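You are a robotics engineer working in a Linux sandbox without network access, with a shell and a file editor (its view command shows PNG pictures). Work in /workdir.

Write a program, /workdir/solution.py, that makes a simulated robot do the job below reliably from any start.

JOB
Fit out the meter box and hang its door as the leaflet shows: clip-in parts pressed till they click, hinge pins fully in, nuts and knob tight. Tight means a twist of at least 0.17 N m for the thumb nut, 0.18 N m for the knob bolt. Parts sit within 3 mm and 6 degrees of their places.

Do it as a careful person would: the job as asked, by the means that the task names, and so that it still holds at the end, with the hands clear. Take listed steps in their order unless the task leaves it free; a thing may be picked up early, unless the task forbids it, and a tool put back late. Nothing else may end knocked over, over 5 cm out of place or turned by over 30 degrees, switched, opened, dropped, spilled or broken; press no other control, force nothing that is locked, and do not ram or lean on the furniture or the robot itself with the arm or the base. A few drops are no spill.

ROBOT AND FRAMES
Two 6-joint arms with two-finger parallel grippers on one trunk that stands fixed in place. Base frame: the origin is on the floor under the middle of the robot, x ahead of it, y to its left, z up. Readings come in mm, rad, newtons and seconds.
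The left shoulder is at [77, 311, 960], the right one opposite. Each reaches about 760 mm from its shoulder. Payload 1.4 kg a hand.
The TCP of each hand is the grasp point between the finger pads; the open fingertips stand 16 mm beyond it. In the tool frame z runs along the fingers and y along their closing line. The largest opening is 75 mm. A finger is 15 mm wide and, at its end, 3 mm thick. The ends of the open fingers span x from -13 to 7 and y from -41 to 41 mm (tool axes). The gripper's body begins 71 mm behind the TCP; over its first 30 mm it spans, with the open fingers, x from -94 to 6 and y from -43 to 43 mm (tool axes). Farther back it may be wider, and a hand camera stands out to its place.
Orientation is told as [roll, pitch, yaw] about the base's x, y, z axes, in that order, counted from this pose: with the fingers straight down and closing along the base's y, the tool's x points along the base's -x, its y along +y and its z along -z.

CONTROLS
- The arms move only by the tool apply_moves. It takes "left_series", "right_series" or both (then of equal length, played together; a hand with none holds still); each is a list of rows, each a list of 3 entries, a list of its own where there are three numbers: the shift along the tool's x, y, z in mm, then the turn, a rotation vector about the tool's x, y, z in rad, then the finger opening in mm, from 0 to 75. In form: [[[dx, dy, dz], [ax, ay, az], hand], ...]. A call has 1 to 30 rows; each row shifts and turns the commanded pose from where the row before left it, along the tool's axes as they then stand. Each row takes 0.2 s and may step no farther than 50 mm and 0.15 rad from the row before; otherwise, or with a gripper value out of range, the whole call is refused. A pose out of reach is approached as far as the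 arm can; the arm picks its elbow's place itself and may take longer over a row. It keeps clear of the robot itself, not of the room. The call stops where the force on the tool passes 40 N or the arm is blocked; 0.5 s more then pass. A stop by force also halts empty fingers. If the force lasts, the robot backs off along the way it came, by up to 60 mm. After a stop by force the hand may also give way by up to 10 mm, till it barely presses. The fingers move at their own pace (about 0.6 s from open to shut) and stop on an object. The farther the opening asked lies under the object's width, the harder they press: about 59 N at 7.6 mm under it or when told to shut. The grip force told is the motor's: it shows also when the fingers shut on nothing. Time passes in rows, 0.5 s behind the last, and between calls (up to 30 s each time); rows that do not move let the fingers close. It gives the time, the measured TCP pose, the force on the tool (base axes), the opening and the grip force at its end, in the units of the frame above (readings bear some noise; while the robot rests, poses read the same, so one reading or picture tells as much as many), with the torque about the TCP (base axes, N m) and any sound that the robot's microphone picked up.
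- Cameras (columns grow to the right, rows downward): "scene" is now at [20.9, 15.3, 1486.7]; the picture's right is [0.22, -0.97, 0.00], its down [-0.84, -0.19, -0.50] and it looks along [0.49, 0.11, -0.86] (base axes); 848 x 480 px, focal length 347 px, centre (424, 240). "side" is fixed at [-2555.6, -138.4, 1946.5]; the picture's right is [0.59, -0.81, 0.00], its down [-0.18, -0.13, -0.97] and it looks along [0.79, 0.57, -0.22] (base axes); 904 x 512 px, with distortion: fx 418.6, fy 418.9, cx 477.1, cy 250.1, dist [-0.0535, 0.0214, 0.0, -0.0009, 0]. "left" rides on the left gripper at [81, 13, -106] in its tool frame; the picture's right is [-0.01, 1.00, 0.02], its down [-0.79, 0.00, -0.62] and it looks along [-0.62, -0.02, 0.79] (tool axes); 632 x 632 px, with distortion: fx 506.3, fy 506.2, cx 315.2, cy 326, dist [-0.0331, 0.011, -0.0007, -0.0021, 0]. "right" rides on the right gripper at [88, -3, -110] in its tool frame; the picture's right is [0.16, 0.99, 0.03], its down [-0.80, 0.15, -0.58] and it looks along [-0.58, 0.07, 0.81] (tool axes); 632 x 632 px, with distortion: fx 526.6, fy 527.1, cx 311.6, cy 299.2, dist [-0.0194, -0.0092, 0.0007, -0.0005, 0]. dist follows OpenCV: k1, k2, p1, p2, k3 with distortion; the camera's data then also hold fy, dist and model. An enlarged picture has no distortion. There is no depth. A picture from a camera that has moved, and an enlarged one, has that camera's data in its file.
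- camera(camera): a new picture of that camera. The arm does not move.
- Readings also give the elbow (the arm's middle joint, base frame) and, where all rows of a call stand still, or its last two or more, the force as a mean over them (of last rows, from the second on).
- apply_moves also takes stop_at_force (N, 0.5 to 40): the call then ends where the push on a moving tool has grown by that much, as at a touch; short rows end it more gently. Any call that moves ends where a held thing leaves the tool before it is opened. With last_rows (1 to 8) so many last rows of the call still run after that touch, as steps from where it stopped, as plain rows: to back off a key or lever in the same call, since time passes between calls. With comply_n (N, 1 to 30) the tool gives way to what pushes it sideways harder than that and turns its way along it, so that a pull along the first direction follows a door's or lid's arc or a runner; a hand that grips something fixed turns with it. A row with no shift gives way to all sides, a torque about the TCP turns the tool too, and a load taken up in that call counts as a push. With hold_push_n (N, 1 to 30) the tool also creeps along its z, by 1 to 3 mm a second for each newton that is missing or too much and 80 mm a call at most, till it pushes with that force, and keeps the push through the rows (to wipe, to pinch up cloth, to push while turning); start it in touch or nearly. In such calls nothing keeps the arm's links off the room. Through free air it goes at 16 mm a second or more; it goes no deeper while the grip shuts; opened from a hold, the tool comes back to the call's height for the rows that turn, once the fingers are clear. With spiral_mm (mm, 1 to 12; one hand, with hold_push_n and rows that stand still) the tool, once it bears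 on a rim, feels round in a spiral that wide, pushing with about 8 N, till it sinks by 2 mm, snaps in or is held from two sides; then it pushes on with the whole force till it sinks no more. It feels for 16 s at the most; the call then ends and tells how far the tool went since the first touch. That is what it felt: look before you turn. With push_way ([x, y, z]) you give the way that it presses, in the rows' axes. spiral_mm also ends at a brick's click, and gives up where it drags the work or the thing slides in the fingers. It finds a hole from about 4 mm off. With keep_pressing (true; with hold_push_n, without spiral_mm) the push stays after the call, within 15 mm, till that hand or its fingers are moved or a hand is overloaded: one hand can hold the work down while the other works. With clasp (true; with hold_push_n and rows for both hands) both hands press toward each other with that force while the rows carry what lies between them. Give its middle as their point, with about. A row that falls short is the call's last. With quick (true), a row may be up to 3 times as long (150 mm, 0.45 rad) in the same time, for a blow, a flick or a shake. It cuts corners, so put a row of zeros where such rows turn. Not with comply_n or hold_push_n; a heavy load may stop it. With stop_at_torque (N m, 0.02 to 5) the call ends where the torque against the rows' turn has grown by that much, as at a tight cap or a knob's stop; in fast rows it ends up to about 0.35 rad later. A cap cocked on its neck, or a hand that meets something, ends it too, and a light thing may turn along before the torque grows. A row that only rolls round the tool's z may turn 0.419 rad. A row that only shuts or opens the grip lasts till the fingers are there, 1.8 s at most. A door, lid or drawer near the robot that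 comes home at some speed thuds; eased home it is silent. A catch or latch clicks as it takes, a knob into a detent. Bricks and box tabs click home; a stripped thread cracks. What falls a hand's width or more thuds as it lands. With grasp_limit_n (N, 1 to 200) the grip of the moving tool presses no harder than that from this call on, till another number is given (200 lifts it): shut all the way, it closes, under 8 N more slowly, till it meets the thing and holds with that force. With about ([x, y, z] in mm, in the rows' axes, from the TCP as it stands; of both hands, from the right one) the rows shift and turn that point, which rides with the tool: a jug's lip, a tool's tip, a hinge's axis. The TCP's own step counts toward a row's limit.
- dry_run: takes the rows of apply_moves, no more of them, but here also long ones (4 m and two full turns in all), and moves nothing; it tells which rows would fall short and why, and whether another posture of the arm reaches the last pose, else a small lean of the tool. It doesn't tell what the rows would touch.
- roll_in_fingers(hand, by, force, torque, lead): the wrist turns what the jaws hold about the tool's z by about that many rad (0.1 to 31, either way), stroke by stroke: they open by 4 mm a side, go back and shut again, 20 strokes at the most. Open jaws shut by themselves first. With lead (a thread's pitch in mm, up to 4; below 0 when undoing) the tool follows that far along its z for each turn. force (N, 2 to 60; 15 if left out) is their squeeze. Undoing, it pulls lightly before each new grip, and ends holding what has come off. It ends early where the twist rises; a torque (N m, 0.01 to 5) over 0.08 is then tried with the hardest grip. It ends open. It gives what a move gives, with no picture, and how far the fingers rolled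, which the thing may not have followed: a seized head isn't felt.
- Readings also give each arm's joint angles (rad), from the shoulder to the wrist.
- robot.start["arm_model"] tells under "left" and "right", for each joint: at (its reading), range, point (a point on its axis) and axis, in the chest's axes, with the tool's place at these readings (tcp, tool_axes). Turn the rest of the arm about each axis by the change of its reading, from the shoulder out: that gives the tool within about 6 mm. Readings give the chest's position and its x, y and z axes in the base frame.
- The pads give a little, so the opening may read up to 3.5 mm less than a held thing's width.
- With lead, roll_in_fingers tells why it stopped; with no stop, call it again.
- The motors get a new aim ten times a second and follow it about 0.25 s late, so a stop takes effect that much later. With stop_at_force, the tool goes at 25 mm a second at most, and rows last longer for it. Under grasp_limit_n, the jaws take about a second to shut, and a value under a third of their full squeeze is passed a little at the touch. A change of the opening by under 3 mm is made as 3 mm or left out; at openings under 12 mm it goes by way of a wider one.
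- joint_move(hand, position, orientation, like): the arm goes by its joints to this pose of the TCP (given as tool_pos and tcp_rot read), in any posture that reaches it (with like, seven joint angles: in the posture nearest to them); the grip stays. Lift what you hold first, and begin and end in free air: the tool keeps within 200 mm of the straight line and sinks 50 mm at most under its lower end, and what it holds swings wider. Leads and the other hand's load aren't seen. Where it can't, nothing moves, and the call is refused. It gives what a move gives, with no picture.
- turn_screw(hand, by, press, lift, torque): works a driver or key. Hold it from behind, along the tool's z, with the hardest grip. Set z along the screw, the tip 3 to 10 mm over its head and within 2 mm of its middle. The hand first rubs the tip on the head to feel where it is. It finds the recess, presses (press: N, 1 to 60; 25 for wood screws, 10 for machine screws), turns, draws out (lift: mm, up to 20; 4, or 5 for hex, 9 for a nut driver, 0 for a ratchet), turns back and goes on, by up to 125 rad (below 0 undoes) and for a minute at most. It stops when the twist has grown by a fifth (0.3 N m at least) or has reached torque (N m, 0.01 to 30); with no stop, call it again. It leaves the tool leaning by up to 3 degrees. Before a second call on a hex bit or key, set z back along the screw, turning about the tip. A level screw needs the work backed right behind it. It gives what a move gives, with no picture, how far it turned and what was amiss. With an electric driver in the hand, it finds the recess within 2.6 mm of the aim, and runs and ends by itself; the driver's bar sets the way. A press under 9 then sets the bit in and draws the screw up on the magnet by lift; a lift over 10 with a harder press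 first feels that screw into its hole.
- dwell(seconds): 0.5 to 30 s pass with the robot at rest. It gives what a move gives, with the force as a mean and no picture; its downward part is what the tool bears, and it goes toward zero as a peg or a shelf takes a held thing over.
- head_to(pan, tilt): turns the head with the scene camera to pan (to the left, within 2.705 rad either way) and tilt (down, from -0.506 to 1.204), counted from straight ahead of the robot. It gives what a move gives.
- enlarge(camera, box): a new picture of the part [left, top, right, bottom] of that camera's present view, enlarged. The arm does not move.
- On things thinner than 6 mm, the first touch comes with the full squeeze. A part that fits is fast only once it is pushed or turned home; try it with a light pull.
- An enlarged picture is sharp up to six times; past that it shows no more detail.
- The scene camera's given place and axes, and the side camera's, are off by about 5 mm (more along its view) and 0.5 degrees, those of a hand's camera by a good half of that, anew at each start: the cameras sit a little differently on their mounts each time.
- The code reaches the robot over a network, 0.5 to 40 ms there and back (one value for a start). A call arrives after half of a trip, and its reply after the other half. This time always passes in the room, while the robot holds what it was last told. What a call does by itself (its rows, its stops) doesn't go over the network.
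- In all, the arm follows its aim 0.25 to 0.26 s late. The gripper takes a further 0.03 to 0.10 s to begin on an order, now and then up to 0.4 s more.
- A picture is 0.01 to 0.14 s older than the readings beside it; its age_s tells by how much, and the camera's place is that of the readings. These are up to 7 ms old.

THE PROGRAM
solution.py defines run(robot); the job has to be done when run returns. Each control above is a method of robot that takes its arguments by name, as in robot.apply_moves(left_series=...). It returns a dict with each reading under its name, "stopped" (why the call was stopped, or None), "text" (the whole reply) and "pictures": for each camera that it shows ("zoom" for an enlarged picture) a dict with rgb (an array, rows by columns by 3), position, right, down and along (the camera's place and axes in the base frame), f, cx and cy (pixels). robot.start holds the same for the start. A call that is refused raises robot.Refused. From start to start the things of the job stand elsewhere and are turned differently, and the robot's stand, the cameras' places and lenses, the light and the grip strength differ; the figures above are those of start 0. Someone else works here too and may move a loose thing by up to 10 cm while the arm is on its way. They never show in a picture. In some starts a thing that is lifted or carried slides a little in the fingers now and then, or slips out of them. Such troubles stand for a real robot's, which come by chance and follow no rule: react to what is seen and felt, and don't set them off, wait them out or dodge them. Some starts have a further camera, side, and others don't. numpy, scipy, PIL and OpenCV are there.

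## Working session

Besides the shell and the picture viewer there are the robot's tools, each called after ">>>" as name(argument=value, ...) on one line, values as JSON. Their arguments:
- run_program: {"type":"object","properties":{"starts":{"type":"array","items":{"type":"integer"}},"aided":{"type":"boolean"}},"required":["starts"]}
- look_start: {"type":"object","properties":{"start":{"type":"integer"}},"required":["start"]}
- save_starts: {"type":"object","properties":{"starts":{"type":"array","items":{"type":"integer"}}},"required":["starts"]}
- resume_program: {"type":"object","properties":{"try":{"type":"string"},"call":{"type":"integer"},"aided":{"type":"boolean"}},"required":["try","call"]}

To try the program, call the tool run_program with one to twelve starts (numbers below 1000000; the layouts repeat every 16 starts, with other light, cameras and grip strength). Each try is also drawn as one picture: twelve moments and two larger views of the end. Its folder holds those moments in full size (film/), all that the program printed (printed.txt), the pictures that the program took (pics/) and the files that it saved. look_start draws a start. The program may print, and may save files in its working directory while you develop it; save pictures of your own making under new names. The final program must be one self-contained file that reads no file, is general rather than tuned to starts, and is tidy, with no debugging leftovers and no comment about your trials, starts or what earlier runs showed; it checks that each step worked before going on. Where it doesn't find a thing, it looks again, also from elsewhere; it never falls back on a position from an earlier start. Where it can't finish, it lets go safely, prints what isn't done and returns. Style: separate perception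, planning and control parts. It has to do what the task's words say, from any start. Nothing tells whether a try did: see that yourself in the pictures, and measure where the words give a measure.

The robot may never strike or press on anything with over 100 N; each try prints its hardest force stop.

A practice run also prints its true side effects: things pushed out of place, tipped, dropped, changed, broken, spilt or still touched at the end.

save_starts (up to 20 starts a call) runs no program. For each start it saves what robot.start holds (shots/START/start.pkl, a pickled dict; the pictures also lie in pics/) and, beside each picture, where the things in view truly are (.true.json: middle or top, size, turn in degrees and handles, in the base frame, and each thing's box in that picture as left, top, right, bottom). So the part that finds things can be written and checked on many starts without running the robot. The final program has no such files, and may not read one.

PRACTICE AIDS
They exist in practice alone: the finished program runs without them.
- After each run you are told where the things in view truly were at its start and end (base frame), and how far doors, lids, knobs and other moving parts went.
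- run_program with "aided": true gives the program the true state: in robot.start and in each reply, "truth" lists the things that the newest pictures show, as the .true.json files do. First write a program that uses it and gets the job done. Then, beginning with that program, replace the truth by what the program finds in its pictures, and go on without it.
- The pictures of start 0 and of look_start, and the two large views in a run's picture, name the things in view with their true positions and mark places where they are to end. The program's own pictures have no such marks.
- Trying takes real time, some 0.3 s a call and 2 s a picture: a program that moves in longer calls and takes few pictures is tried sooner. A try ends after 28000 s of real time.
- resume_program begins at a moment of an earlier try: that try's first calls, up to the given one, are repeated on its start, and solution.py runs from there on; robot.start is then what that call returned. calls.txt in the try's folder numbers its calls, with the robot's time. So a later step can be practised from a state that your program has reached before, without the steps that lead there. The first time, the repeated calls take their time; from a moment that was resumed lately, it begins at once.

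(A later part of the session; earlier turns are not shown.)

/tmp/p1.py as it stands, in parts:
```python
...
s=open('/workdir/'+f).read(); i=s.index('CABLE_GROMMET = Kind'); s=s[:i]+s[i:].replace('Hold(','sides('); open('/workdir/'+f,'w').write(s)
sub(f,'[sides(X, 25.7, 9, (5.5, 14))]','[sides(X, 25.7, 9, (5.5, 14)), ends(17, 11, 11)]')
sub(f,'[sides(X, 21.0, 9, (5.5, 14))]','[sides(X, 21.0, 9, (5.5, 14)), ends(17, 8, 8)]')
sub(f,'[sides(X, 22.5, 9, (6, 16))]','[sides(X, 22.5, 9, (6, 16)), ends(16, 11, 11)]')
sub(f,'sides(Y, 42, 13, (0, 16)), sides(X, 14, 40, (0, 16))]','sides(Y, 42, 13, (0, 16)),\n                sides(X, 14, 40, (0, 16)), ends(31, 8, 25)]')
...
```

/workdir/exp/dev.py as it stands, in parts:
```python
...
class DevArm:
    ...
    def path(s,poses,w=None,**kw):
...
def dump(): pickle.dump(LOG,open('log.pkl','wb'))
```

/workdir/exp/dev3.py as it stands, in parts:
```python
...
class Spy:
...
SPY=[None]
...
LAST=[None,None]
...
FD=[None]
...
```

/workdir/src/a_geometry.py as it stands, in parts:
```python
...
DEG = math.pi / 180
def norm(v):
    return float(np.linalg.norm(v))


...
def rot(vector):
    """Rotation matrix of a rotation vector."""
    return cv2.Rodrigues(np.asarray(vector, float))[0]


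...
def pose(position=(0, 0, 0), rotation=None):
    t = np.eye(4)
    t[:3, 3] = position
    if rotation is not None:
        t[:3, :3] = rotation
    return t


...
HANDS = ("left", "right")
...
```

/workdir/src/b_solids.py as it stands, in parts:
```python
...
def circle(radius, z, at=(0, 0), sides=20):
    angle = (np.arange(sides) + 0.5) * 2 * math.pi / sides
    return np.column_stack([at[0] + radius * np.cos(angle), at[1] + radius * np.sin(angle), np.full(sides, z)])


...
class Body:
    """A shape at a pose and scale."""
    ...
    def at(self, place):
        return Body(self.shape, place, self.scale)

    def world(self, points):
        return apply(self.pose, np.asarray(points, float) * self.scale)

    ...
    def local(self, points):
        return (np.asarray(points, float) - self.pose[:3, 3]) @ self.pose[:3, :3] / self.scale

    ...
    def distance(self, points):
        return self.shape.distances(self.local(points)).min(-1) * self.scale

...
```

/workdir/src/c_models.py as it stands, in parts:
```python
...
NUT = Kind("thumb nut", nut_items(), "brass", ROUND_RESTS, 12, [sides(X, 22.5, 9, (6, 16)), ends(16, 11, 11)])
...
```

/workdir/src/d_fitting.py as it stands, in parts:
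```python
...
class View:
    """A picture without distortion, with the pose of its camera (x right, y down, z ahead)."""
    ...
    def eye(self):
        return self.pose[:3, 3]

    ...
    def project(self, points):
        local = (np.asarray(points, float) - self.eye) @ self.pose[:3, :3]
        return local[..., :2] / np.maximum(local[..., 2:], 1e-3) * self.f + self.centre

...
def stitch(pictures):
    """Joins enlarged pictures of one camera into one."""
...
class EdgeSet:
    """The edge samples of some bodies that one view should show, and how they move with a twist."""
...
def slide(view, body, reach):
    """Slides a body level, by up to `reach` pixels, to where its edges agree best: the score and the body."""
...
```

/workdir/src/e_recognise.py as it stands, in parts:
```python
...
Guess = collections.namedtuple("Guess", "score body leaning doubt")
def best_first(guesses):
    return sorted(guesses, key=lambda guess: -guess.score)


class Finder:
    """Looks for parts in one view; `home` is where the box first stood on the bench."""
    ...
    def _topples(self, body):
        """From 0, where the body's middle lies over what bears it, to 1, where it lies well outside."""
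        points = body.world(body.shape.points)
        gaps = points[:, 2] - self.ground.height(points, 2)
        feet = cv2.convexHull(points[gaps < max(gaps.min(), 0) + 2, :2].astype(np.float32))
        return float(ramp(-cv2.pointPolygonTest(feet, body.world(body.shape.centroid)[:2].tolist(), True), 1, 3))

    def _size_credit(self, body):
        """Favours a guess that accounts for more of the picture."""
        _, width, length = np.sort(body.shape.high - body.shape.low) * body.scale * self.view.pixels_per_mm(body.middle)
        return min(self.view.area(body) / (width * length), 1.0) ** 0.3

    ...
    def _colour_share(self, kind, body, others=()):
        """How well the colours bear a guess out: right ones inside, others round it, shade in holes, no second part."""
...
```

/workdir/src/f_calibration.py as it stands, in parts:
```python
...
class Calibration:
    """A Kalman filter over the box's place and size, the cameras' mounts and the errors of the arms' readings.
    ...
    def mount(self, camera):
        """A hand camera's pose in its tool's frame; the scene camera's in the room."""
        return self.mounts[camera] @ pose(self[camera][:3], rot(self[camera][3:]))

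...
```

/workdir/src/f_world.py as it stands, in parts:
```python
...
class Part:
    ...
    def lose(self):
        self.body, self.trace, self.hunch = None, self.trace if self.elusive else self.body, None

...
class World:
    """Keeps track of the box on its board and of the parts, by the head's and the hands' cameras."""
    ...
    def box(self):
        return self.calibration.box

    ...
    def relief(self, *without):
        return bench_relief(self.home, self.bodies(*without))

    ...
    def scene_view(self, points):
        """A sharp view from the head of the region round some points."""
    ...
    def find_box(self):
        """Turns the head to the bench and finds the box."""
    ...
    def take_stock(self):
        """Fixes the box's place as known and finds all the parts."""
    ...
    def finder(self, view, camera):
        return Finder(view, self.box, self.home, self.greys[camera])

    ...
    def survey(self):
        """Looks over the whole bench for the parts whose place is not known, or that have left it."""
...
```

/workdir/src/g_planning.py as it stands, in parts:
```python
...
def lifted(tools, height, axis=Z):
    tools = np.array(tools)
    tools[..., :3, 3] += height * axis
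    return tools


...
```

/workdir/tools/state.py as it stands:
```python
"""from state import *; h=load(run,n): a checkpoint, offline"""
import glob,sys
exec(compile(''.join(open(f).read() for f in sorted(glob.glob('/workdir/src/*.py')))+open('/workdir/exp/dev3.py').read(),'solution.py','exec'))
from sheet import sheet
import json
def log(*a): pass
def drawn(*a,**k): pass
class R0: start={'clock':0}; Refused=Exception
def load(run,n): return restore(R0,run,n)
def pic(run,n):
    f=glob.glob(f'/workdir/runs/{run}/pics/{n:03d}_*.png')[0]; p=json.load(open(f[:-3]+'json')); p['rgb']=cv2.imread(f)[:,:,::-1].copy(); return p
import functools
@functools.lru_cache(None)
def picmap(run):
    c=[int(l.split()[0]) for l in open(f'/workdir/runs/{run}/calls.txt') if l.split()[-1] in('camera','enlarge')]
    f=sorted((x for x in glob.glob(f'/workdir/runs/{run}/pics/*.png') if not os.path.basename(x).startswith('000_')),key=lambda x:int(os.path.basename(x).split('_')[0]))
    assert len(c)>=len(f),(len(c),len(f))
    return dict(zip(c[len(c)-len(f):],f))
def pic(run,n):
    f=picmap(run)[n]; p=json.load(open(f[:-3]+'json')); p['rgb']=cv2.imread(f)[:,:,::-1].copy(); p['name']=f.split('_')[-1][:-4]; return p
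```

```bash
cd /workdir/tools && cat > b_nut.py <<'EOF'
from state import *
run='062_start1014'
def raw(n):
    f=glob.glob(f'/workdir/runs/{run}/pics/{n:03d}_*.png')[0]; p=json.load(open(f[:-3]+'json')); p['rgb']=cv2.imread(f)[:,:,::-1].copy(); return p
w=World.__new__(World); w.parts=[]; w.greys={}; w.home=None
w.calibration=Calibration({h:np.eye(4) for h in HANDS})
class Rb:
    def head_to(s,**k): pass
    def camera(s,camera): return {'pictures':{'scene':raw(4)}}
w.robot=Rb(); SPY[0]=Spy(R0)
T=[None]
w.scene_view=lambda pts: View(stitch([raw(n) for n in T[0]]), w.calibration.mount('scene'))
T[0]=range(5,11); w.find_box(); print(w.box.pose[:3,3],w.box.scale)
T[0]=range(52,60); w.take_stock()
for p in w.parts: print(p.kind.name, p.body and w.box.local(p.body.middle).round())
pickle.dump((w.box.pose,w.box.scale,w.calibration.mount('scene'),w.greys),open('/tmp/n1014.pkl','wb'))
nuts=[p for p in w.parts if p.kind is NUT]; nut=max(nuts,key=lambda p:w.box.local(p.body.middle)[0])
nut.body=nut.body.at(lifted(nut.body.pose,15)); nut.lose(); nut.elusive=True
_r=Finder.refine
def refine(s,kind,guess,known):
    g=_r(s,kind,guess,known)
    if kind is NUT and norm((g.body.middle-nut.trace.middle)[:2])<60:
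        near=[o for o in known if o.distance(g.body.middle)<g.body.radius+40]
        print(f'  pre {guess.score:.2f} score {g.score:.2f} fit {LAST[0].score:.2f} size {s._size_credit(g.body):.2f} col {s._colour_share(kind,g.body,near):.2f} doubt {g.doubt:.2f} top {s._topples(g.body):.2f}',w.box.local(g.body.middle).round(1),g.body.pose[:3,2].round(2)); G.append(g)
    return g
Finder.refine=refine
_s=Finder._spots
def spots(s,kind,*a):
    r=list(_s(s,kind,*a))
    if kind is NUT: print('spots',[w.box.local(x).round() for x in r])
    return r
Finder._spots=spots
G=[]
if __name__=='__main__':
    T[0]=range(156,170); w.survey()
    print('nut',nut.body, nut.hunch and nut.hunch.score)
    f=FD[0]; v=f.view; g=best_first(G)[0]; c=v.project(g.body.middle).astype(int); r=110
    crop=lambda im:cv2.resize(im[c[1]-r:c[1]+r,c[0]-r:c[0]+r],None,fx=3,fy=3,interpolation=cv2.INTER_CUBIC)
    a=crop(v.rgb); b=a.copy()
    for u in (EdgeSet(v,[g.body],(),np.zeros(3),3000).pixels-(c-r)+.5)*3-.5: cv2.circle(b,tuple(u.astype(int)),1,(255,0,255),-1)
    m=crop(cv2.merge([cv2.resize((255*f.colours['brass']).astype(np.uint8),v.size.tolist())]*3))
    cv2.imwrite('/tmp/s.jpg',np.hstack([a,b,m])[:,:,::-1])
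EOF
OMP_NUM_THREADS=1 python3 b_nut.py
```

```text
[677.98  53.99 742.25] 0.9599045247524269
case door [-316.   27.    9.]
fuse board [413. 128.  -2.]
electric meter [ 245. -156.    5.]
sight window [-121. -172.   -5.]
knob bolt [-323. -141.   16.]
main switch [416. -41.  -3.]
terminal cover [ 362. -121.   -4.]
fuse carrier [ 308. -188.   -5.]
fuse carrier [ 390. -197.   -5.]
fuse carrier [ 470. -179.   -8.]
neutral link [ 434. -138.   -2.]
cable grommet [-181. -124.   -3.]
cable grommet [ -25. -223.  -17.]
earth grommet [-187. -179.   -3.]
thumb nut [ 493. -117.  -18.]
thumb nut [ 190. -212.  -15.]
hinge pin [-382. -165.   10.]
hinge pin [-382. -117.   10.]
spots [array([ 492., -111.,  -17.]), array([ 478., -113.,  -17.]), array([ 506., -109.,  -17.]), array([-358.,   -8.,   10.]), array([-389.,   -2.,   10.]), array([489., -96., -17.]), array([ 487., -127.,  -17.]), array([503., -94., -17.])]
  pre 0.42 score 0.11 fit 0.18 size 0.99 col 0.99 doubt 0.06 top 0.00 [ 490.3 -113.7  -15.3] [-0.6   0.43  0.68]
  pre 0.42 score 0.12 fit 0.18 size 0.99 col 0.99 doubt 0.06 top 0.00 [ 490.3 -113.7  -15.3] [-0.6   0.42  0.68]
  pre 0.42 score 0.17 fit 0.17 size 1.00 col 0.96 doubt 0.00 top 0.00 [ 492.8 -112.7  -14.6] [-0.48  0.88 -0.  ]
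  pre 0.41 score 0.16 fit 0.29 size 1.00 col 0.92 doubt 0.10 top 0.00 [ 490.1 -114.5  -15.7] [-0.09  0.39  0.91]
  pre 0.41 score 0.17 fit 0.18 size 1.00 col 0.96 doubt 0.00 top 0.00 [ 492.9 -112.7  -14.6] [-0.48  0.87 -0.  ]
  pre 0.41 score 0.18 fit 0.18 size 1.00 col 0.96 doubt 0.00 top 0.00 [ 492.9 -112.7  -14.6] [-0.49  0.87 -0.  ]
  pre 0.41 score 0.09 fit 0.20 size 1.00 col 0.94 doubt 0.10 top 0.00 [ 488.3 -113.6  -15.2] [-0.66  0.16  0.74]
  pre 0.40 score 0.17 fit 0.18 size 1.00 col 0.97 doubt 0.00 top 0.00 [ 492.8 -112.7  -14.6] [-0.49  0.87 -0.  ]
  pre 0.40 score 0.11 fit 0.23 size 1.00 col 0.92 doubt 0.10 top 0.00 [ 487.7 -113.3  -15.2] [-0.69 -0.04  0.73]
  pre 0.39 score 0.17 fit 0.25 size 0.99 col 0.96 doubt 0.06 top 0.00 [ 491.4 -114.5  -15.3] [-0.5   0.53  0.68]
  pre 0.39 score 0.23 fit 0.30 size 0.96 col 1.00 doubt 0.06 top 0.00 [ 490.7 -110.8  -15.3] [0.71 0.19 0.68]
  pre 0.39 score 0.16 fit 0.24 size 1.00 col 0.92 doubt 0.06 top 0.00 [ 488.  -112.7  -15.3] [-0.73 -0.04  0.68]
  pre 0.38 score 0.16 fit 0.23 size 0.99 col 0.96 doubt 0.06 top 0.00 [ 491.  -114.5  -15.3] [-0.52  0.51  0.68]
  pre 0.38 score 0.16 fit 0.24 size 1.00 col 0.92 doubt 0.06 top 0.00 [ 487.9 -112.7  -15.3] [-0.73 -0.05  0.68]
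  pre 0.38 score 0.23 fit 0.30 size 0.96 col 1.00 doubt 0.06 top 0.00 [ 490.7 -110.9  -15.3] [0.71 0.19 0.68]
  pre 0.38 score 0.11 fit 0.21 size 1.00 col 0.84 doubt 0.06 top 0.00 [ 493.3 -116.5  -15.3] [-0.24  0.69  0.68]
  pre 0.38 score 0.16 fit 0.24 size 1.00 col 0.91 doubt 0.06 top 0.00 [ 487.9 -112.8  -15.3] [-0.73 -0.05  0.68]
  pre 0.37 score 0.11 fit 0.21 size 1.00 col 0.84 doubt 0.06 top 0.00 [ 493.3 -116.5  -15.3] [-0.24  0.69  0.68]
  pre 0.37 score 0.12 fit 0.19 size 0.99 col 0.98 doubt 0.06 top 0.00 [ 490.3 -113.9  -15.3] [-0.59  0.44  0.68]
  pre 0.37 score 0.22 fit 0.22 size 0.99 col 0.98 doubt 0.00 top 0.00 [ 488.7 -115.1  -14.6] [ 0.04 -1.   -0.  ]
  pre 0.37 score 0.23 fit 0.23 size 0.99 col 0.98 doubt 0.00 top 0.00 [ 488.8 -114.9  -14.6] [ 0.02 -1.   -0.  ]
  pre 0.00 score 0.05 fit 0.13 size 1.00 col 0.68 doubt 0.04 top 0.00 [ 494.9 -116.7  -17. ] [-0.11  0.03  0.99]
spots [array([ 492., -111.,  -17.]), array([ 478., -113.,  -17.]), array([ 506., -109.,  -17.]), array([-358.,   -8.,   10.]), array([-389.,   -2.,   10.]), array([489., -96., -17.]), array([ 487., -127.,  -17.]), array([503., -94., -17.])]
  pre 0.42 score 0.11 fit 0.18 size 0.99 col 0.99 doubt 0.06 top 0.00 [ 490.3 -113.7  -15.3] [-0.6   0.43  0.68]
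  pre 0.42 score 0.12 fit 0.18 size 0.99 col 0.99 doubt 0.06 top 0.00 [ 490.3 -113.7  -15.3] [-0.6   0.42  0.68]
  pre 0.42 score 0.17 fit 0.17 size 1.00 col 0.96 doubt 0.00 top 0.00 [ 492.8 -112.7  -14.6] [-0.48  0.88 -0.  ]
  pre 0.41 score 0.16 fit 0.29 size 1.00 col 0.92 doubt 0.10 top 0.00 [ 490.1 -114.5  -15.7] [-0.09  0.39  0.91]
  pre 0.41 score 0.17 fit 0.18 size 1.00 col 0.96 doubt 0.00 top 0.00 [ 492.9 -112.7  -14.6] [-0.48  0.87 -0.  ]
  pre 0.41 score 0.18 fit 0.18 size 1.00 col 0.96 doubt 0.00 top 0.00 [ 492.9 -112.7  -14.6] [-0.49  0.87 -0.  ]
  pre 0.41 score 0.09 fit 0.20 size 1.00 col 0.94 doubt 0.10 top 0.00 [ 488.3 -113.6  -15.2] [-0.66  0.16  0.74]
  pre 0.40 score 0.17 fit 0.18 size 1.00 col 0.97 doubt 0.00 top 0.00 [ 492.8 -112.7  -14.6] [-0.49  0.87 -0.  ]
  pre 0.40 score 0.11 fit 0.23 size 1.00 col 0.92 doubt 0.10 top 0.00 [ 487.7 -113.3  -15.2] [-0.69 -0.04  0.73]
  pre 0.39 score 0.17 fit 0.25 size 0.99 col 0.96 doubt 0.06 top 0.00 [ 491.4 -114.5  -15.3] [-0.5   0.53  0.68]
  pre 0.39 score 0.23 fit 0.30 size 0.96 col 1.00 doubt 0.06 top 0.00 [ 490.7 -110.8  -15.3] [0.71 0.19 0.68]
  pre 0.39 score 0.16 fit 0.24 size 1.00 col 0.92 doubt 0.06 top 0.00 [ 488.  -112.7  -15.3] [-0.73 -0.04  0.68]
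  pre 0.38 score 0.16 fit 0.23 size 0.99 col 0.96 doubt 0.06 top 0.00 [ 491.  -114.5  -15.3] [-0.52  0.51  0.68]
  pre 0.38 score 0.16 fit 0.24 size 1.00 col 0.92 doubt 0.06 top 0.00 [ 487.9 -112.7  -15.3] [-0.73 -0.05  0.68]
  pre 0.38 score 0.23 fit 0.30 size 0.96 col 1.00 doubt 0.06 top 0.00 [ 490.7 -110.9  -15.3] [0.71 0.19 0.68]
  pre 0.38 score 0.11 fit 0.21 size 1.00 col 0.84 doubt 0.06 top 0.00 [ 493.3 -116.5  -15.3] [-0.24  0.69  0.68]
  pre 0.38 score 0.16 fit 0.24 size 1.00 col 0.91 doubt 0.06 top 0.00 [ 487.9 -112.8  -15.3] [-0.73 -0.05  0.68]
  pre 0.37 score 0.11 fit 0.21 size 1.00 col 0.84 doubt 0.06 top 0.00 [ 493.3 -116.5  -15.3] [-0.24  0.69  0.68]
  pre 0.37 score 0.12 fit 0.19 size 0.99 col 0.98 doubt 0.06 top 0.00 [ 490.3 -113.9  -15.3] [-0.59  0.44  0.68]
  pre 0.37 score 0.22 fit 0.22 size 0.99 col 0.98 doubt 0.00 top 0.00 [ 488.7 -115.1  -14.6] [ 0.04 -1.   -0.  ]
  pre 0.37 score 0.23 fit 0.23 size 0.99 col 0.98 doubt 0.00 top 0.00 [ 488.8 -114.9  -14.6] [ 0.02 -1.   -0.  ]
  pre 0.00 score 0.05 fit 0.13 size 1.00 col 0.68 doubt 0.04 top 0.00 [ 494.9 -116.7  -17. ] [-0.11  0.03  0.99]
nut None 0.23242328297173792
```

View /tmp/s.jpg

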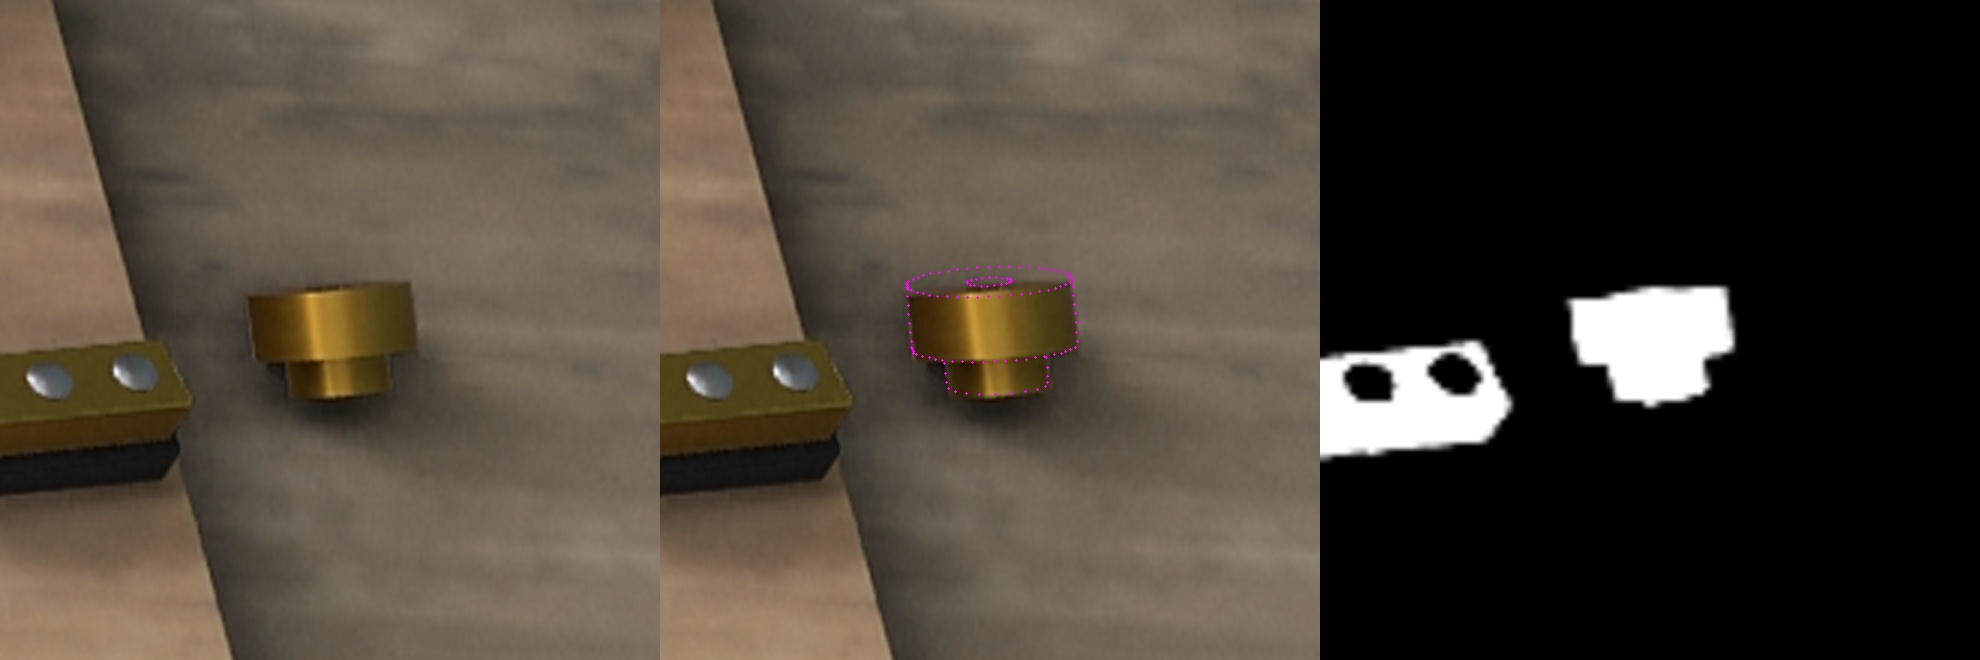

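```bash
cd /workdir/tools && sed -n 84,94p ../src/c_models.py; sed -n 122,128p ../src/c_models.py; sed -n 166,203p ../src/c_models.py; grep -n "ROUND_RESTS" ../src/*.py; cat > b_nut2.py <<'EOF'
from b_nut import *
import b_nut
Finder.refine=b_nut._r
T[0]=range(156,170); v=w.scene_view(None); f=w.finder(v,'scene'); f.ground=w.relief()
spot=w.box.world((492,-111,-17))
for tilt in range(43,72,3):
    best=None
    for yaw in range(0,40,5):
        R=rot(Z*yaw*DEG)@rot(Y*tilt*DEG); b=Body(NUT.shape,pose(spot-R@NUT.shape.centroid*w.box.scale,R),w.box.scale)
        sc,b=slide(f.coarse,b,12); g=f.refine(NUT,Guess(sc,b,False,0),[])
        if not best or g.score>best.score: best=g
    print(tilt,round(best.score,2),w.box.local(best.body.middle).round(1),best.body.pose[:3,2].round(2), f._topples(best.body))
EOF
OMP_NUM_THREADS=1 python3 b_nut2.py | tail -10; sed -n '/^def align(/,/^def align_widely/p' ../src/d_fitting.py;  sed -n '/^def align_widely/,/^def [a-z]/p' ../src/d_fitting.py; cat d_drop.py | head -50; cat b_att.py | head -40
```

```text
def grommet_items(radius, colour):
    spigot, recess = radius - 5.0, radius - 6.5
    return [drum((spigot - 1.3, spigot), (0, 1.6), colour, weight=0.6), drum(spigot, (1.6, 5.5), colour, weight=0.6),
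            drum(radius, (5.5, 14.0), colour), drum((radius, recess), (14.0, 17.0), colour, weight=0.6),
            Mark(circle(recess, 17.0), "hole", weight=0)]


def nut_items():
    return [drum(7.0, (0, 6.0), "brass"), drum(11.6, (6.0, 16.0), "brass", sides=12),
            Mark(circle(3.1, 16.0), "hole"), Mark(circle(3.1, 0.0)[::-1], "hole")]

            drum(2.8, (3.0, 14.0), "steel", sides=12), drum((1.2, 2.8), (0, 3.0), "steel", sides=12)]


BOX, BOARD, RACK_SHAPE = Shape(box_items(), 3.0), Shape(board_items(), 8.0), Shape(rack_items())
UP, DOWN, ON_X, ON_Y = [np.eye(3)], [rot(X * math.pi)], [rot(Y * math.pi / 2)], [rot(X * math.pi / 2)]
ROUND_RESTS = UP + ON_X + DOWN + [rot(Y * 47 * DEG)]


CABLE_GROMMET = Kind("cable grommet", grommet_items(13.0, "black"), "black", ROUND_RESTS, 24,
                     [sides(X, 25.7, 9, (5.5, 14)), ends(17, 11, 11)])
EARTH_GROMMET = Kind("earth grommet", grommet_items(10.6, "green"), "green", ROUND_RESTS, 24,
                     [sides(X, 21.0, 9, (5.5, 14)), ends(17, 8, 8)])
FUSE_BOARD = Kind("fuse board", fuse_board_items(), "brown", UP, 1,
                  [sides(Y, 52.2, 24, (4.1, 19), FUSE_BASES[0]), sides(X, 4.85, 36, (11, 19), (21.1, 23)),
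                   sides(X, 36.85, 36, (11, 19), (37.1, 23))], 2.0, (0.12, 0.35))
NUT = Kind("thumb nut", nut_items(), "brass", ROUND_RESTS, 12, [sides(X, 22.5, 9, (6, 16)), ends(16, 11, 11)])
CARRIER = Kind("fuse carrier", carrier_items(), "white", UP + ON_X + DOWN + ON_Y, 2,
               [sides(X, 11, 27, (18, 30)), sides(Y, 30, 9, (18, 30)), sides(Y, 42, 13, (0, 16)),
                sides(X, 14, 40, (0, 16)), ends(31, 8, 25)])
LINK = Kind("neutral link", link_items(), "brass", UP + ON_Y + DOWN, 2,
            [sides(Y, 11.2, 39, (8.2, 19)), sides(X, 39.8, 11, (8.2, 19)), sides(X, 44, 8, (0, 8.2)),
             ends(19.1, 39, 11)], 0.4)
SWITCH = Kind("main switch", switch_items(), "white", UP + ON_X + ON_Y, 2,
              [sides(X, 17.9, 28, (15, 33)), sides(Y, 54, 17, (8, 23.9)), sides(Y, 28, 17, (23.9, 33))], 0.5)
METER = Kind("electric meter", meter_items(), "black", UP + ON_X + [ON_X[0].T], 1,
             [sides(X, 51.5, 44, (12, 33), (0, 7)), sides(Y, 60.9, 44, (19, 33), (0, 15.5))], 1.5)
COVER = Kind("terminal cover", [block(48.6, 28.6, (0, 15.9), "yellow", bevel=0.6)], "yellow", UP + ON_Y, 2,
             [sides(X, 48.6, 28, (2, 15.9)), sides(Y, 28.6, 48, (2, 15.9))])
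DOOR = Kind("case door", door_items(), "steel", UP, 1,
            [sides(Y, 10, 50, (33, 41.5), (0, -12)), sides(X, 68, 10, (20, 41), (0, -12))], 4.5, (0.12, 0.3))
PIN = Kind("hinge pin", pin_items(), "steel", ON_X, 24, [sides(X, 10.9, 7, (43.5, 61))])
KNOB = Kind("knob bolt", knob_items(), "grey", DOWN + ON_X + UP + [rot(Y * 62 * DEG)], 8,
            [sides(X, 29.0, 11, (20, 32))], leans=(-0.15, 0.4, 0.8))
WINDOW = Kind("sight window", window_items(), "black", UP + DOWN + ON_Y, 2,
              [sides(X, 56, 45, (4, 12.7)), sides(Y, 46, 55, (4, 12.7))])


# ======================================================================================
# The gripper, in the tool's frame.
# ======================================================================================

FINGER_FRONT, FINGERTIP, PAD_MIDDLE = 6.0, 16.5, (0, 0, 9.0)
FINGER_SECTIONS = (  # z, x of the back edge, then the inner and outer face's distance from the opening
    (15.0, -6.2, -0.2, 2.55), (-11.5, -29.8, 0.7, 7.3), (-37.0, -54.3, 2.75, 17.9),
    (-51.0, -94.0, 4.0, 23.0), (-65.0, -94.0, 4.0, 24.0))
../src/c_models.py:127:ROUND_RESTS = UP + ON_X + DOWN + [rot(Y * 47 * DEG)]
../src/c_models.py:167:CABLE_GROMMET = Kind("cable grommet", grommet_items(13.0, "black"), "black", ROUND_RESTS, 24,
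../src/c_models.py:169:EARTH_GROMMET = Kind("earth grommet", grommet_items(10.6, "green"), "green", ROUND_RESTS, 24,
../src/c_models.py:174:NUT = Kind("thumb nut", nut_items(), "brass", ROUND_RESTS, 12, [sides(X, 22.5, 9, (6, 16)), ends(16, 11, 11)])
../src/e_recognise.py:186:            doubt = 0.04 * (lean != 0) + 0.06 * (rest is ROUND_RESTS[-1] if kind.round else rank > 1)
../src/f_world.py:169:        rival = part.kind.rests is ROUND_RESTS and self.finder(view, arm.hand).rival(
43 0.25 [ 490.6 -111.2  -15.2] [0.66 0.16 0.73] 0.0
46 0.29 [ 490.4 -111.6  -15.3] [0.71 0.12 0.69] 0.0
49 0.34 [ 490.6 -111.6  -15.3] [0.74 0.13 0.66] 0.0
52 0.41 [ 490.6 -112.1  -15.4] [0.78 0.13 0.61] 0.0
55 0.48 [ 490.6 -112.4  -15.5] [0.81 0.13 0.57] 0.0
58 0.5 [ 490.7 -112.4  -15.2] [0.83 0.16 0.53] 0.0
61 0.43 [ 490.6 -113.   -15. ] [0.86 0.15 0.49] 0.0
64 0.37 [ 490.7 -113.1  -14.9] [0.88 0.19 0.44] 0.0
67 0.31 [ 490.5 -113.4  -14.7] [0.9  0.19 0.39] 0.0
70 0.25 [ 490.1 -114.5  -14.6] [0.94 0.08 0.34] 0.0
def align(views, bodies, uncertainty, pivot=None, blockers=(), tries=120, limit=500):
    """Finds the one rigid motion of the bodies that lays their edges on those in the views.

    `uncertainty` (6 x n, see `spread`) tells how far the twist about the pivot may be from zero.
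    """
    pivot = bodies[0].middle if pivot is None else pivot
    random = np.random.default_rng(0)
    state = np.zeros(uncertainty.shape[1])
    for scatter, count in ((1.2, tries), (0.3, tries // 4), (0.0, 1)):
        motion = twist_pose(uncertainty @ state, pivot)
        moved = [body.at(motion @ body.pose) for body in bodies]
        sets = [EdgeSet(view, moved, blockers, apply(motion, pivot), limit if count == 1 else limit // 2)
                for view in views]
        slopes, weights = np.vstack([s.slopes for s in sets]), np.concatenate([s.weights for s in sets])
        if weights.sum() < 5:
            return Fit(np.zeros(6), pivot, 0.0, np.zeros((6, 6)), 0)
        wander = scatter * float(np.percentile(np.linalg.norm(slopes @ uncertainty, axis=1), 80))
        reach = int(min(2.5 * wander + 6, 150))
        profiles = [view.edge_profiles(s.pixels, s.normals, reach) for view, s in zip(views, sets) if len(s.pixels)]
        guesses = scatter * random.standard_normal((max(count, 1), len(state)))
        guesses[0] = 0
        widths = [w for w in (12.0, 6.0, 3.0) if w < wander] + [1.8, 1.2]
        step, agreement = _descend(slopes @ uncertainty, weights, np.vstack([p[0] for p in profiles]),
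                                   np.vstack([p[1] for p in profiles]), state, guesses, widths)
        state += step
    information = slopes.T @ (slopes * agreement[:, None]) * min(1.0, 60 / weights.sum())
    return Fit(uncertainty @ state, pivot, float(agreement.sum() / weights.sum()), information, len(weights))


def align_widely(view, bodies, uncertainty, pivot, blockers=()):
def align_widely(view, bodies, uncertainty, pivot, blockers=()):
    """`align` for a large uncertainty: first on a reduced picture, from several starting places."""
    random, coarse = np.random.default_rng(0), view.reduced(2)
    best, best_score = np.eye(4), -1.0
    for attempt in range(10):
        start = twist_pose(uncertainty @ random.standard_normal(uncertainty.shape[1]) * 0.5 * (attempt > 0), pivot)
        for share in (0.7, 0.25):
            moved = [body.at(start @ body.pose) for body in bodies]
            fit = align([coarse], moved, share * uncertainty, pivot, blockers, 300)
            start = fit.motion @ start
        if fit.score > best_score:
            best, best_score = start, fit.score
        if best_score > 0.5:
            break
    moved = [body.at(best @ body.pose) for body in bodies]
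    fit = align([view], moved, spread(2.0, 0.008), apply(best, pivot), blockers)
    return Fit(pose_twist(fit.motion @ best, pivot), pivot, fit.score, fit.information, fit.samples)


def slide(view, body, reach):
"""d_drop.py RUN N: share of random landings for which no grasp is found"""
from state import *
run=sys.argv[1]; N=int(sys.argv[2]); rng=np.random.default_rng(1)
cps=[int(l[1:].split()[0]) for l in open(f'/workdir/runs/{run}/log.txt') if 'CHECKPOINT' in l][1:-2]
for n,step in zip(cps,STEPS):
    kind=step.kind
    if kind.large: continue
    h=load(run,n); w=h.world; box=w.box; seat=box.place(pose(step.seat,step.turn))
    part=min((p for p in w.parts if p.kind is kind and not p.fitted),key=lambda p:gap(p.body.pose,seat)[0])
    f=Finder.__new__(Finder); f.ground=w.relief(part); start=part.body.middle; space=h.space(part); bad=[]; t=time.time(); k=0; inside=0
    while k<N:
        at=start+(seat[:3,3]-start)*rng.uniform(0,1)+rng.normal(0,20,3); at[2]=box.pose[2,3]+75
        rest=kind.rests[rng.integers(len(kind.rests))]
        b=f._settled(Body(kind.shape,pose(at,rot(Z*rng.uniform(0,7))@rest),box.scale),-Z)
        pts=b.world(b.shape.points); gaps=pts[:,2]-f.ground.height(pts,0)
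        if f._topples(b)>0 or gaps.min()<-1 or box.local(b.middle)[1]<BOARD_Y[0]: continue
        k+=1; l=box.local(b.middle); inside+=abs(l[0])<130 and abs(l[1])<100
        planner=Planner(kind,box.scale,space); approach=(step.rim*box.scale+18)*box.pose[:3,:3]@step.turn[:,2]
        ok=any(planner.first_transfer(b.pose,[seat],resting_places(kind,box,space.relief,b.middle,st),approach) for st in (kind.stands,kind.rests))
        if not ok: bad.append(f'({l[0]:.0f},{l[1]:.0f},{l[2]:.0f}|{b.pose[2,2]:.0f})')
    print(n,kind.name,f'{len(bad)}/{N} in box {inside}',*bad,f'{time.time()-t:.0f}s',flush=True)
"""close views of round parts: best score of the true attitude against the best of a wrong one"""
from b_flip import *
from b_pin5 import hview
rows=[]
for d in sorted(sum([glob.glob(f'/workdir/runs/{g}*') for g in sys.argv[1:]],[])):
    run=os.path.basename(d); L=open(d+'/log.txt').read().split('\n'); T=truths(run); st=sorted(int(os.path.basename(x)[5:-4]) for x in glob.glob(d+'/state*.pkl')); out=[]
    for i,l in enumerate(L):
        if '  part ' in l and 'sight' in L[i-1] and 'home' not in L[i-2] and ('grommet' in l or 'nut' in l):
            n=int(l[1:].split()[0]); name=' '.join(l.split()[3:5]); h=load(run,max(s for s in st if s<n)); w=h.world
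            p=pic(run,n); tcp=(camera_pose(p)@inverse(h.calibration.mounts[p['name']]))[:3,3]
            c=[t for t in max((x for x in T if x[0]<=n),key=lambda x:x[0])[1] if t['name']==name]
            if not c: continue
            t=min(c,key=lambda t:norm(t['centre']-tcp))
            if norm(t['centre']-tcp)>80: continue
            arm,v=hview(h,run,n,np.array(t['centre'],float)); kind=[q.kind for q in w.parts if q.kind.name==name][0]
            b=t['boxes'][p['name']] if 'boxes' in t else None
            f=w.finder(v,arm.hand); same=[q for q in w.parts if q.kind is kind and not q.fitted]; f.ground=w.relief(*(q for q in w.parts if not(q.fitted or q.kind.large))); known=w.bodies(*same)
            sp=list(f._spots(kind,5,known))
            if not sp: continue
            spot=min(sp,key=lambda s:norm(s-t['centre'])); t0=time.process_time()
            G=best_first(f._refined_guesses(kind,[spot],[],8,known)); tilt=lambda g:math.acos(np.clip(g.body.pose[2,2],-1,1))/DEG
            right=[g for g in G if abs(tilt(g)-t['tilt'])<22]; r=right[0] if right else None
            wrong=[g for g in G if not r or g.body.pose[:3,2]@r.body.pose[:3,2]<.85]
            out.append(f"{n}{name[0]}{t['tilt']:.0f}:{r.score if r else 0:.2f}/"+(f"{wrong[0].score:.2f}@{tilt(wrong[0]):.0f}" if wrong else '-')+('!' if wrong and (not r or wrong[0].score>r.score) else ''))
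    print(run[9:],*[o.replace('0.','.') for o in out],flush=True)
```

```bash
cd /workdir/tools && cat > b_tilts.py <<'EOF'
import glob,pickle,collections,numpy as np
R=collections.defaultdict(collections.Counter)
for f in sorted(glob.glob('/workdir/runs/*/truth.pkl')):
    seen=collections.defaultdict(list); fh=open(f,'rb')
    while True:
        try: n,T=pickle.load(fh)
        except Exception: break
        for t in T:
            if 'tilt' in t and 'centre' in t: seen[(t['name'],*np.round(np.array(t['centre'])).astype(int),round(t['tilt']))].append(n)
    got=set()
    for k,ns in seen.items():
        if max(ns)-min(ns)>12 and min(abs(k[-1]-a) for a in (0,90,180))>6: got.add((k[0],k[-1]))
    for name,t in got: R[name][t]+=1
for k,v in R.items(): print(k,dict(sorted(v.items())))
EOF
python3 b_tilts.py; cd /workdir; for s in 1010 1011 1012 1013 1015 1016 1017 1018 1019; do echo -n "$s: "; ls runs/062_start$s/pics | grep png | sort -n | tail -1; done; cat > tools/b_cut.py <<'EOF'
import glob,os,cv2,numpy as np
ims=[]
for d in sorted(glob.glob('/workdir/runs/062_*')):
    fs=sorted((f for f in glob.glob(d+'/pics/*.png') if 'zoom' not in f),key=lambda f:int(os.path.basename(f).split('_')[0]))
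    im=cv2.resize(cv2.imread(fs[-1]),(380,380),interpolation=cv2.INTER_AREA); cv2.putText(im,d[-4:]+' '+os.path.basename(fs[-1])[:-4],(4,16),0,.55,(0,255,255),2); ims.append(im)
cv2.imwrite('/tmp/s.jpg',np.vstack([np.hstack(ims[:5]),np.hstack(ims[5:])]))
EOF
python3 tools/b_cut.py
```

```text
cable grommet {43: 4, 44: 5}
case door {13: 1}
terminal cover {25: 7, 142: 1, 143: 1, 144: 1, 145: 1}
fuse carrier {7: 2, 8: 1, 9: 2, 10: 1, 11: 1, 15: 1, 16: 1, 17: 2, 51: 1, 53: 1, 54: 1, 55: 1, 56: 1, 57: 1, 58: 1, 59: 1, 60: 1, 61: 8, 62: 2, 79: 4, 82: 1}
main switch {8: 2, 9: 1, 18: 1}
earth grommet {44: 1, 45: 1, 46: 3, 48: 3}
thumb nut {55: 4}
fuse board {19: 1}
hinge pin {146: 1, 148: 1}
neutral link {7: 1}
1010: 1193_left.png
1011: 1219_left.png
1012: 1154_right.png
1013: 1188_left.png
1015: 1223_left.png
1016: 1200_left.png
1017: 1230_right.png
1018: 1257_right.png
1019: 1335_left.png
```

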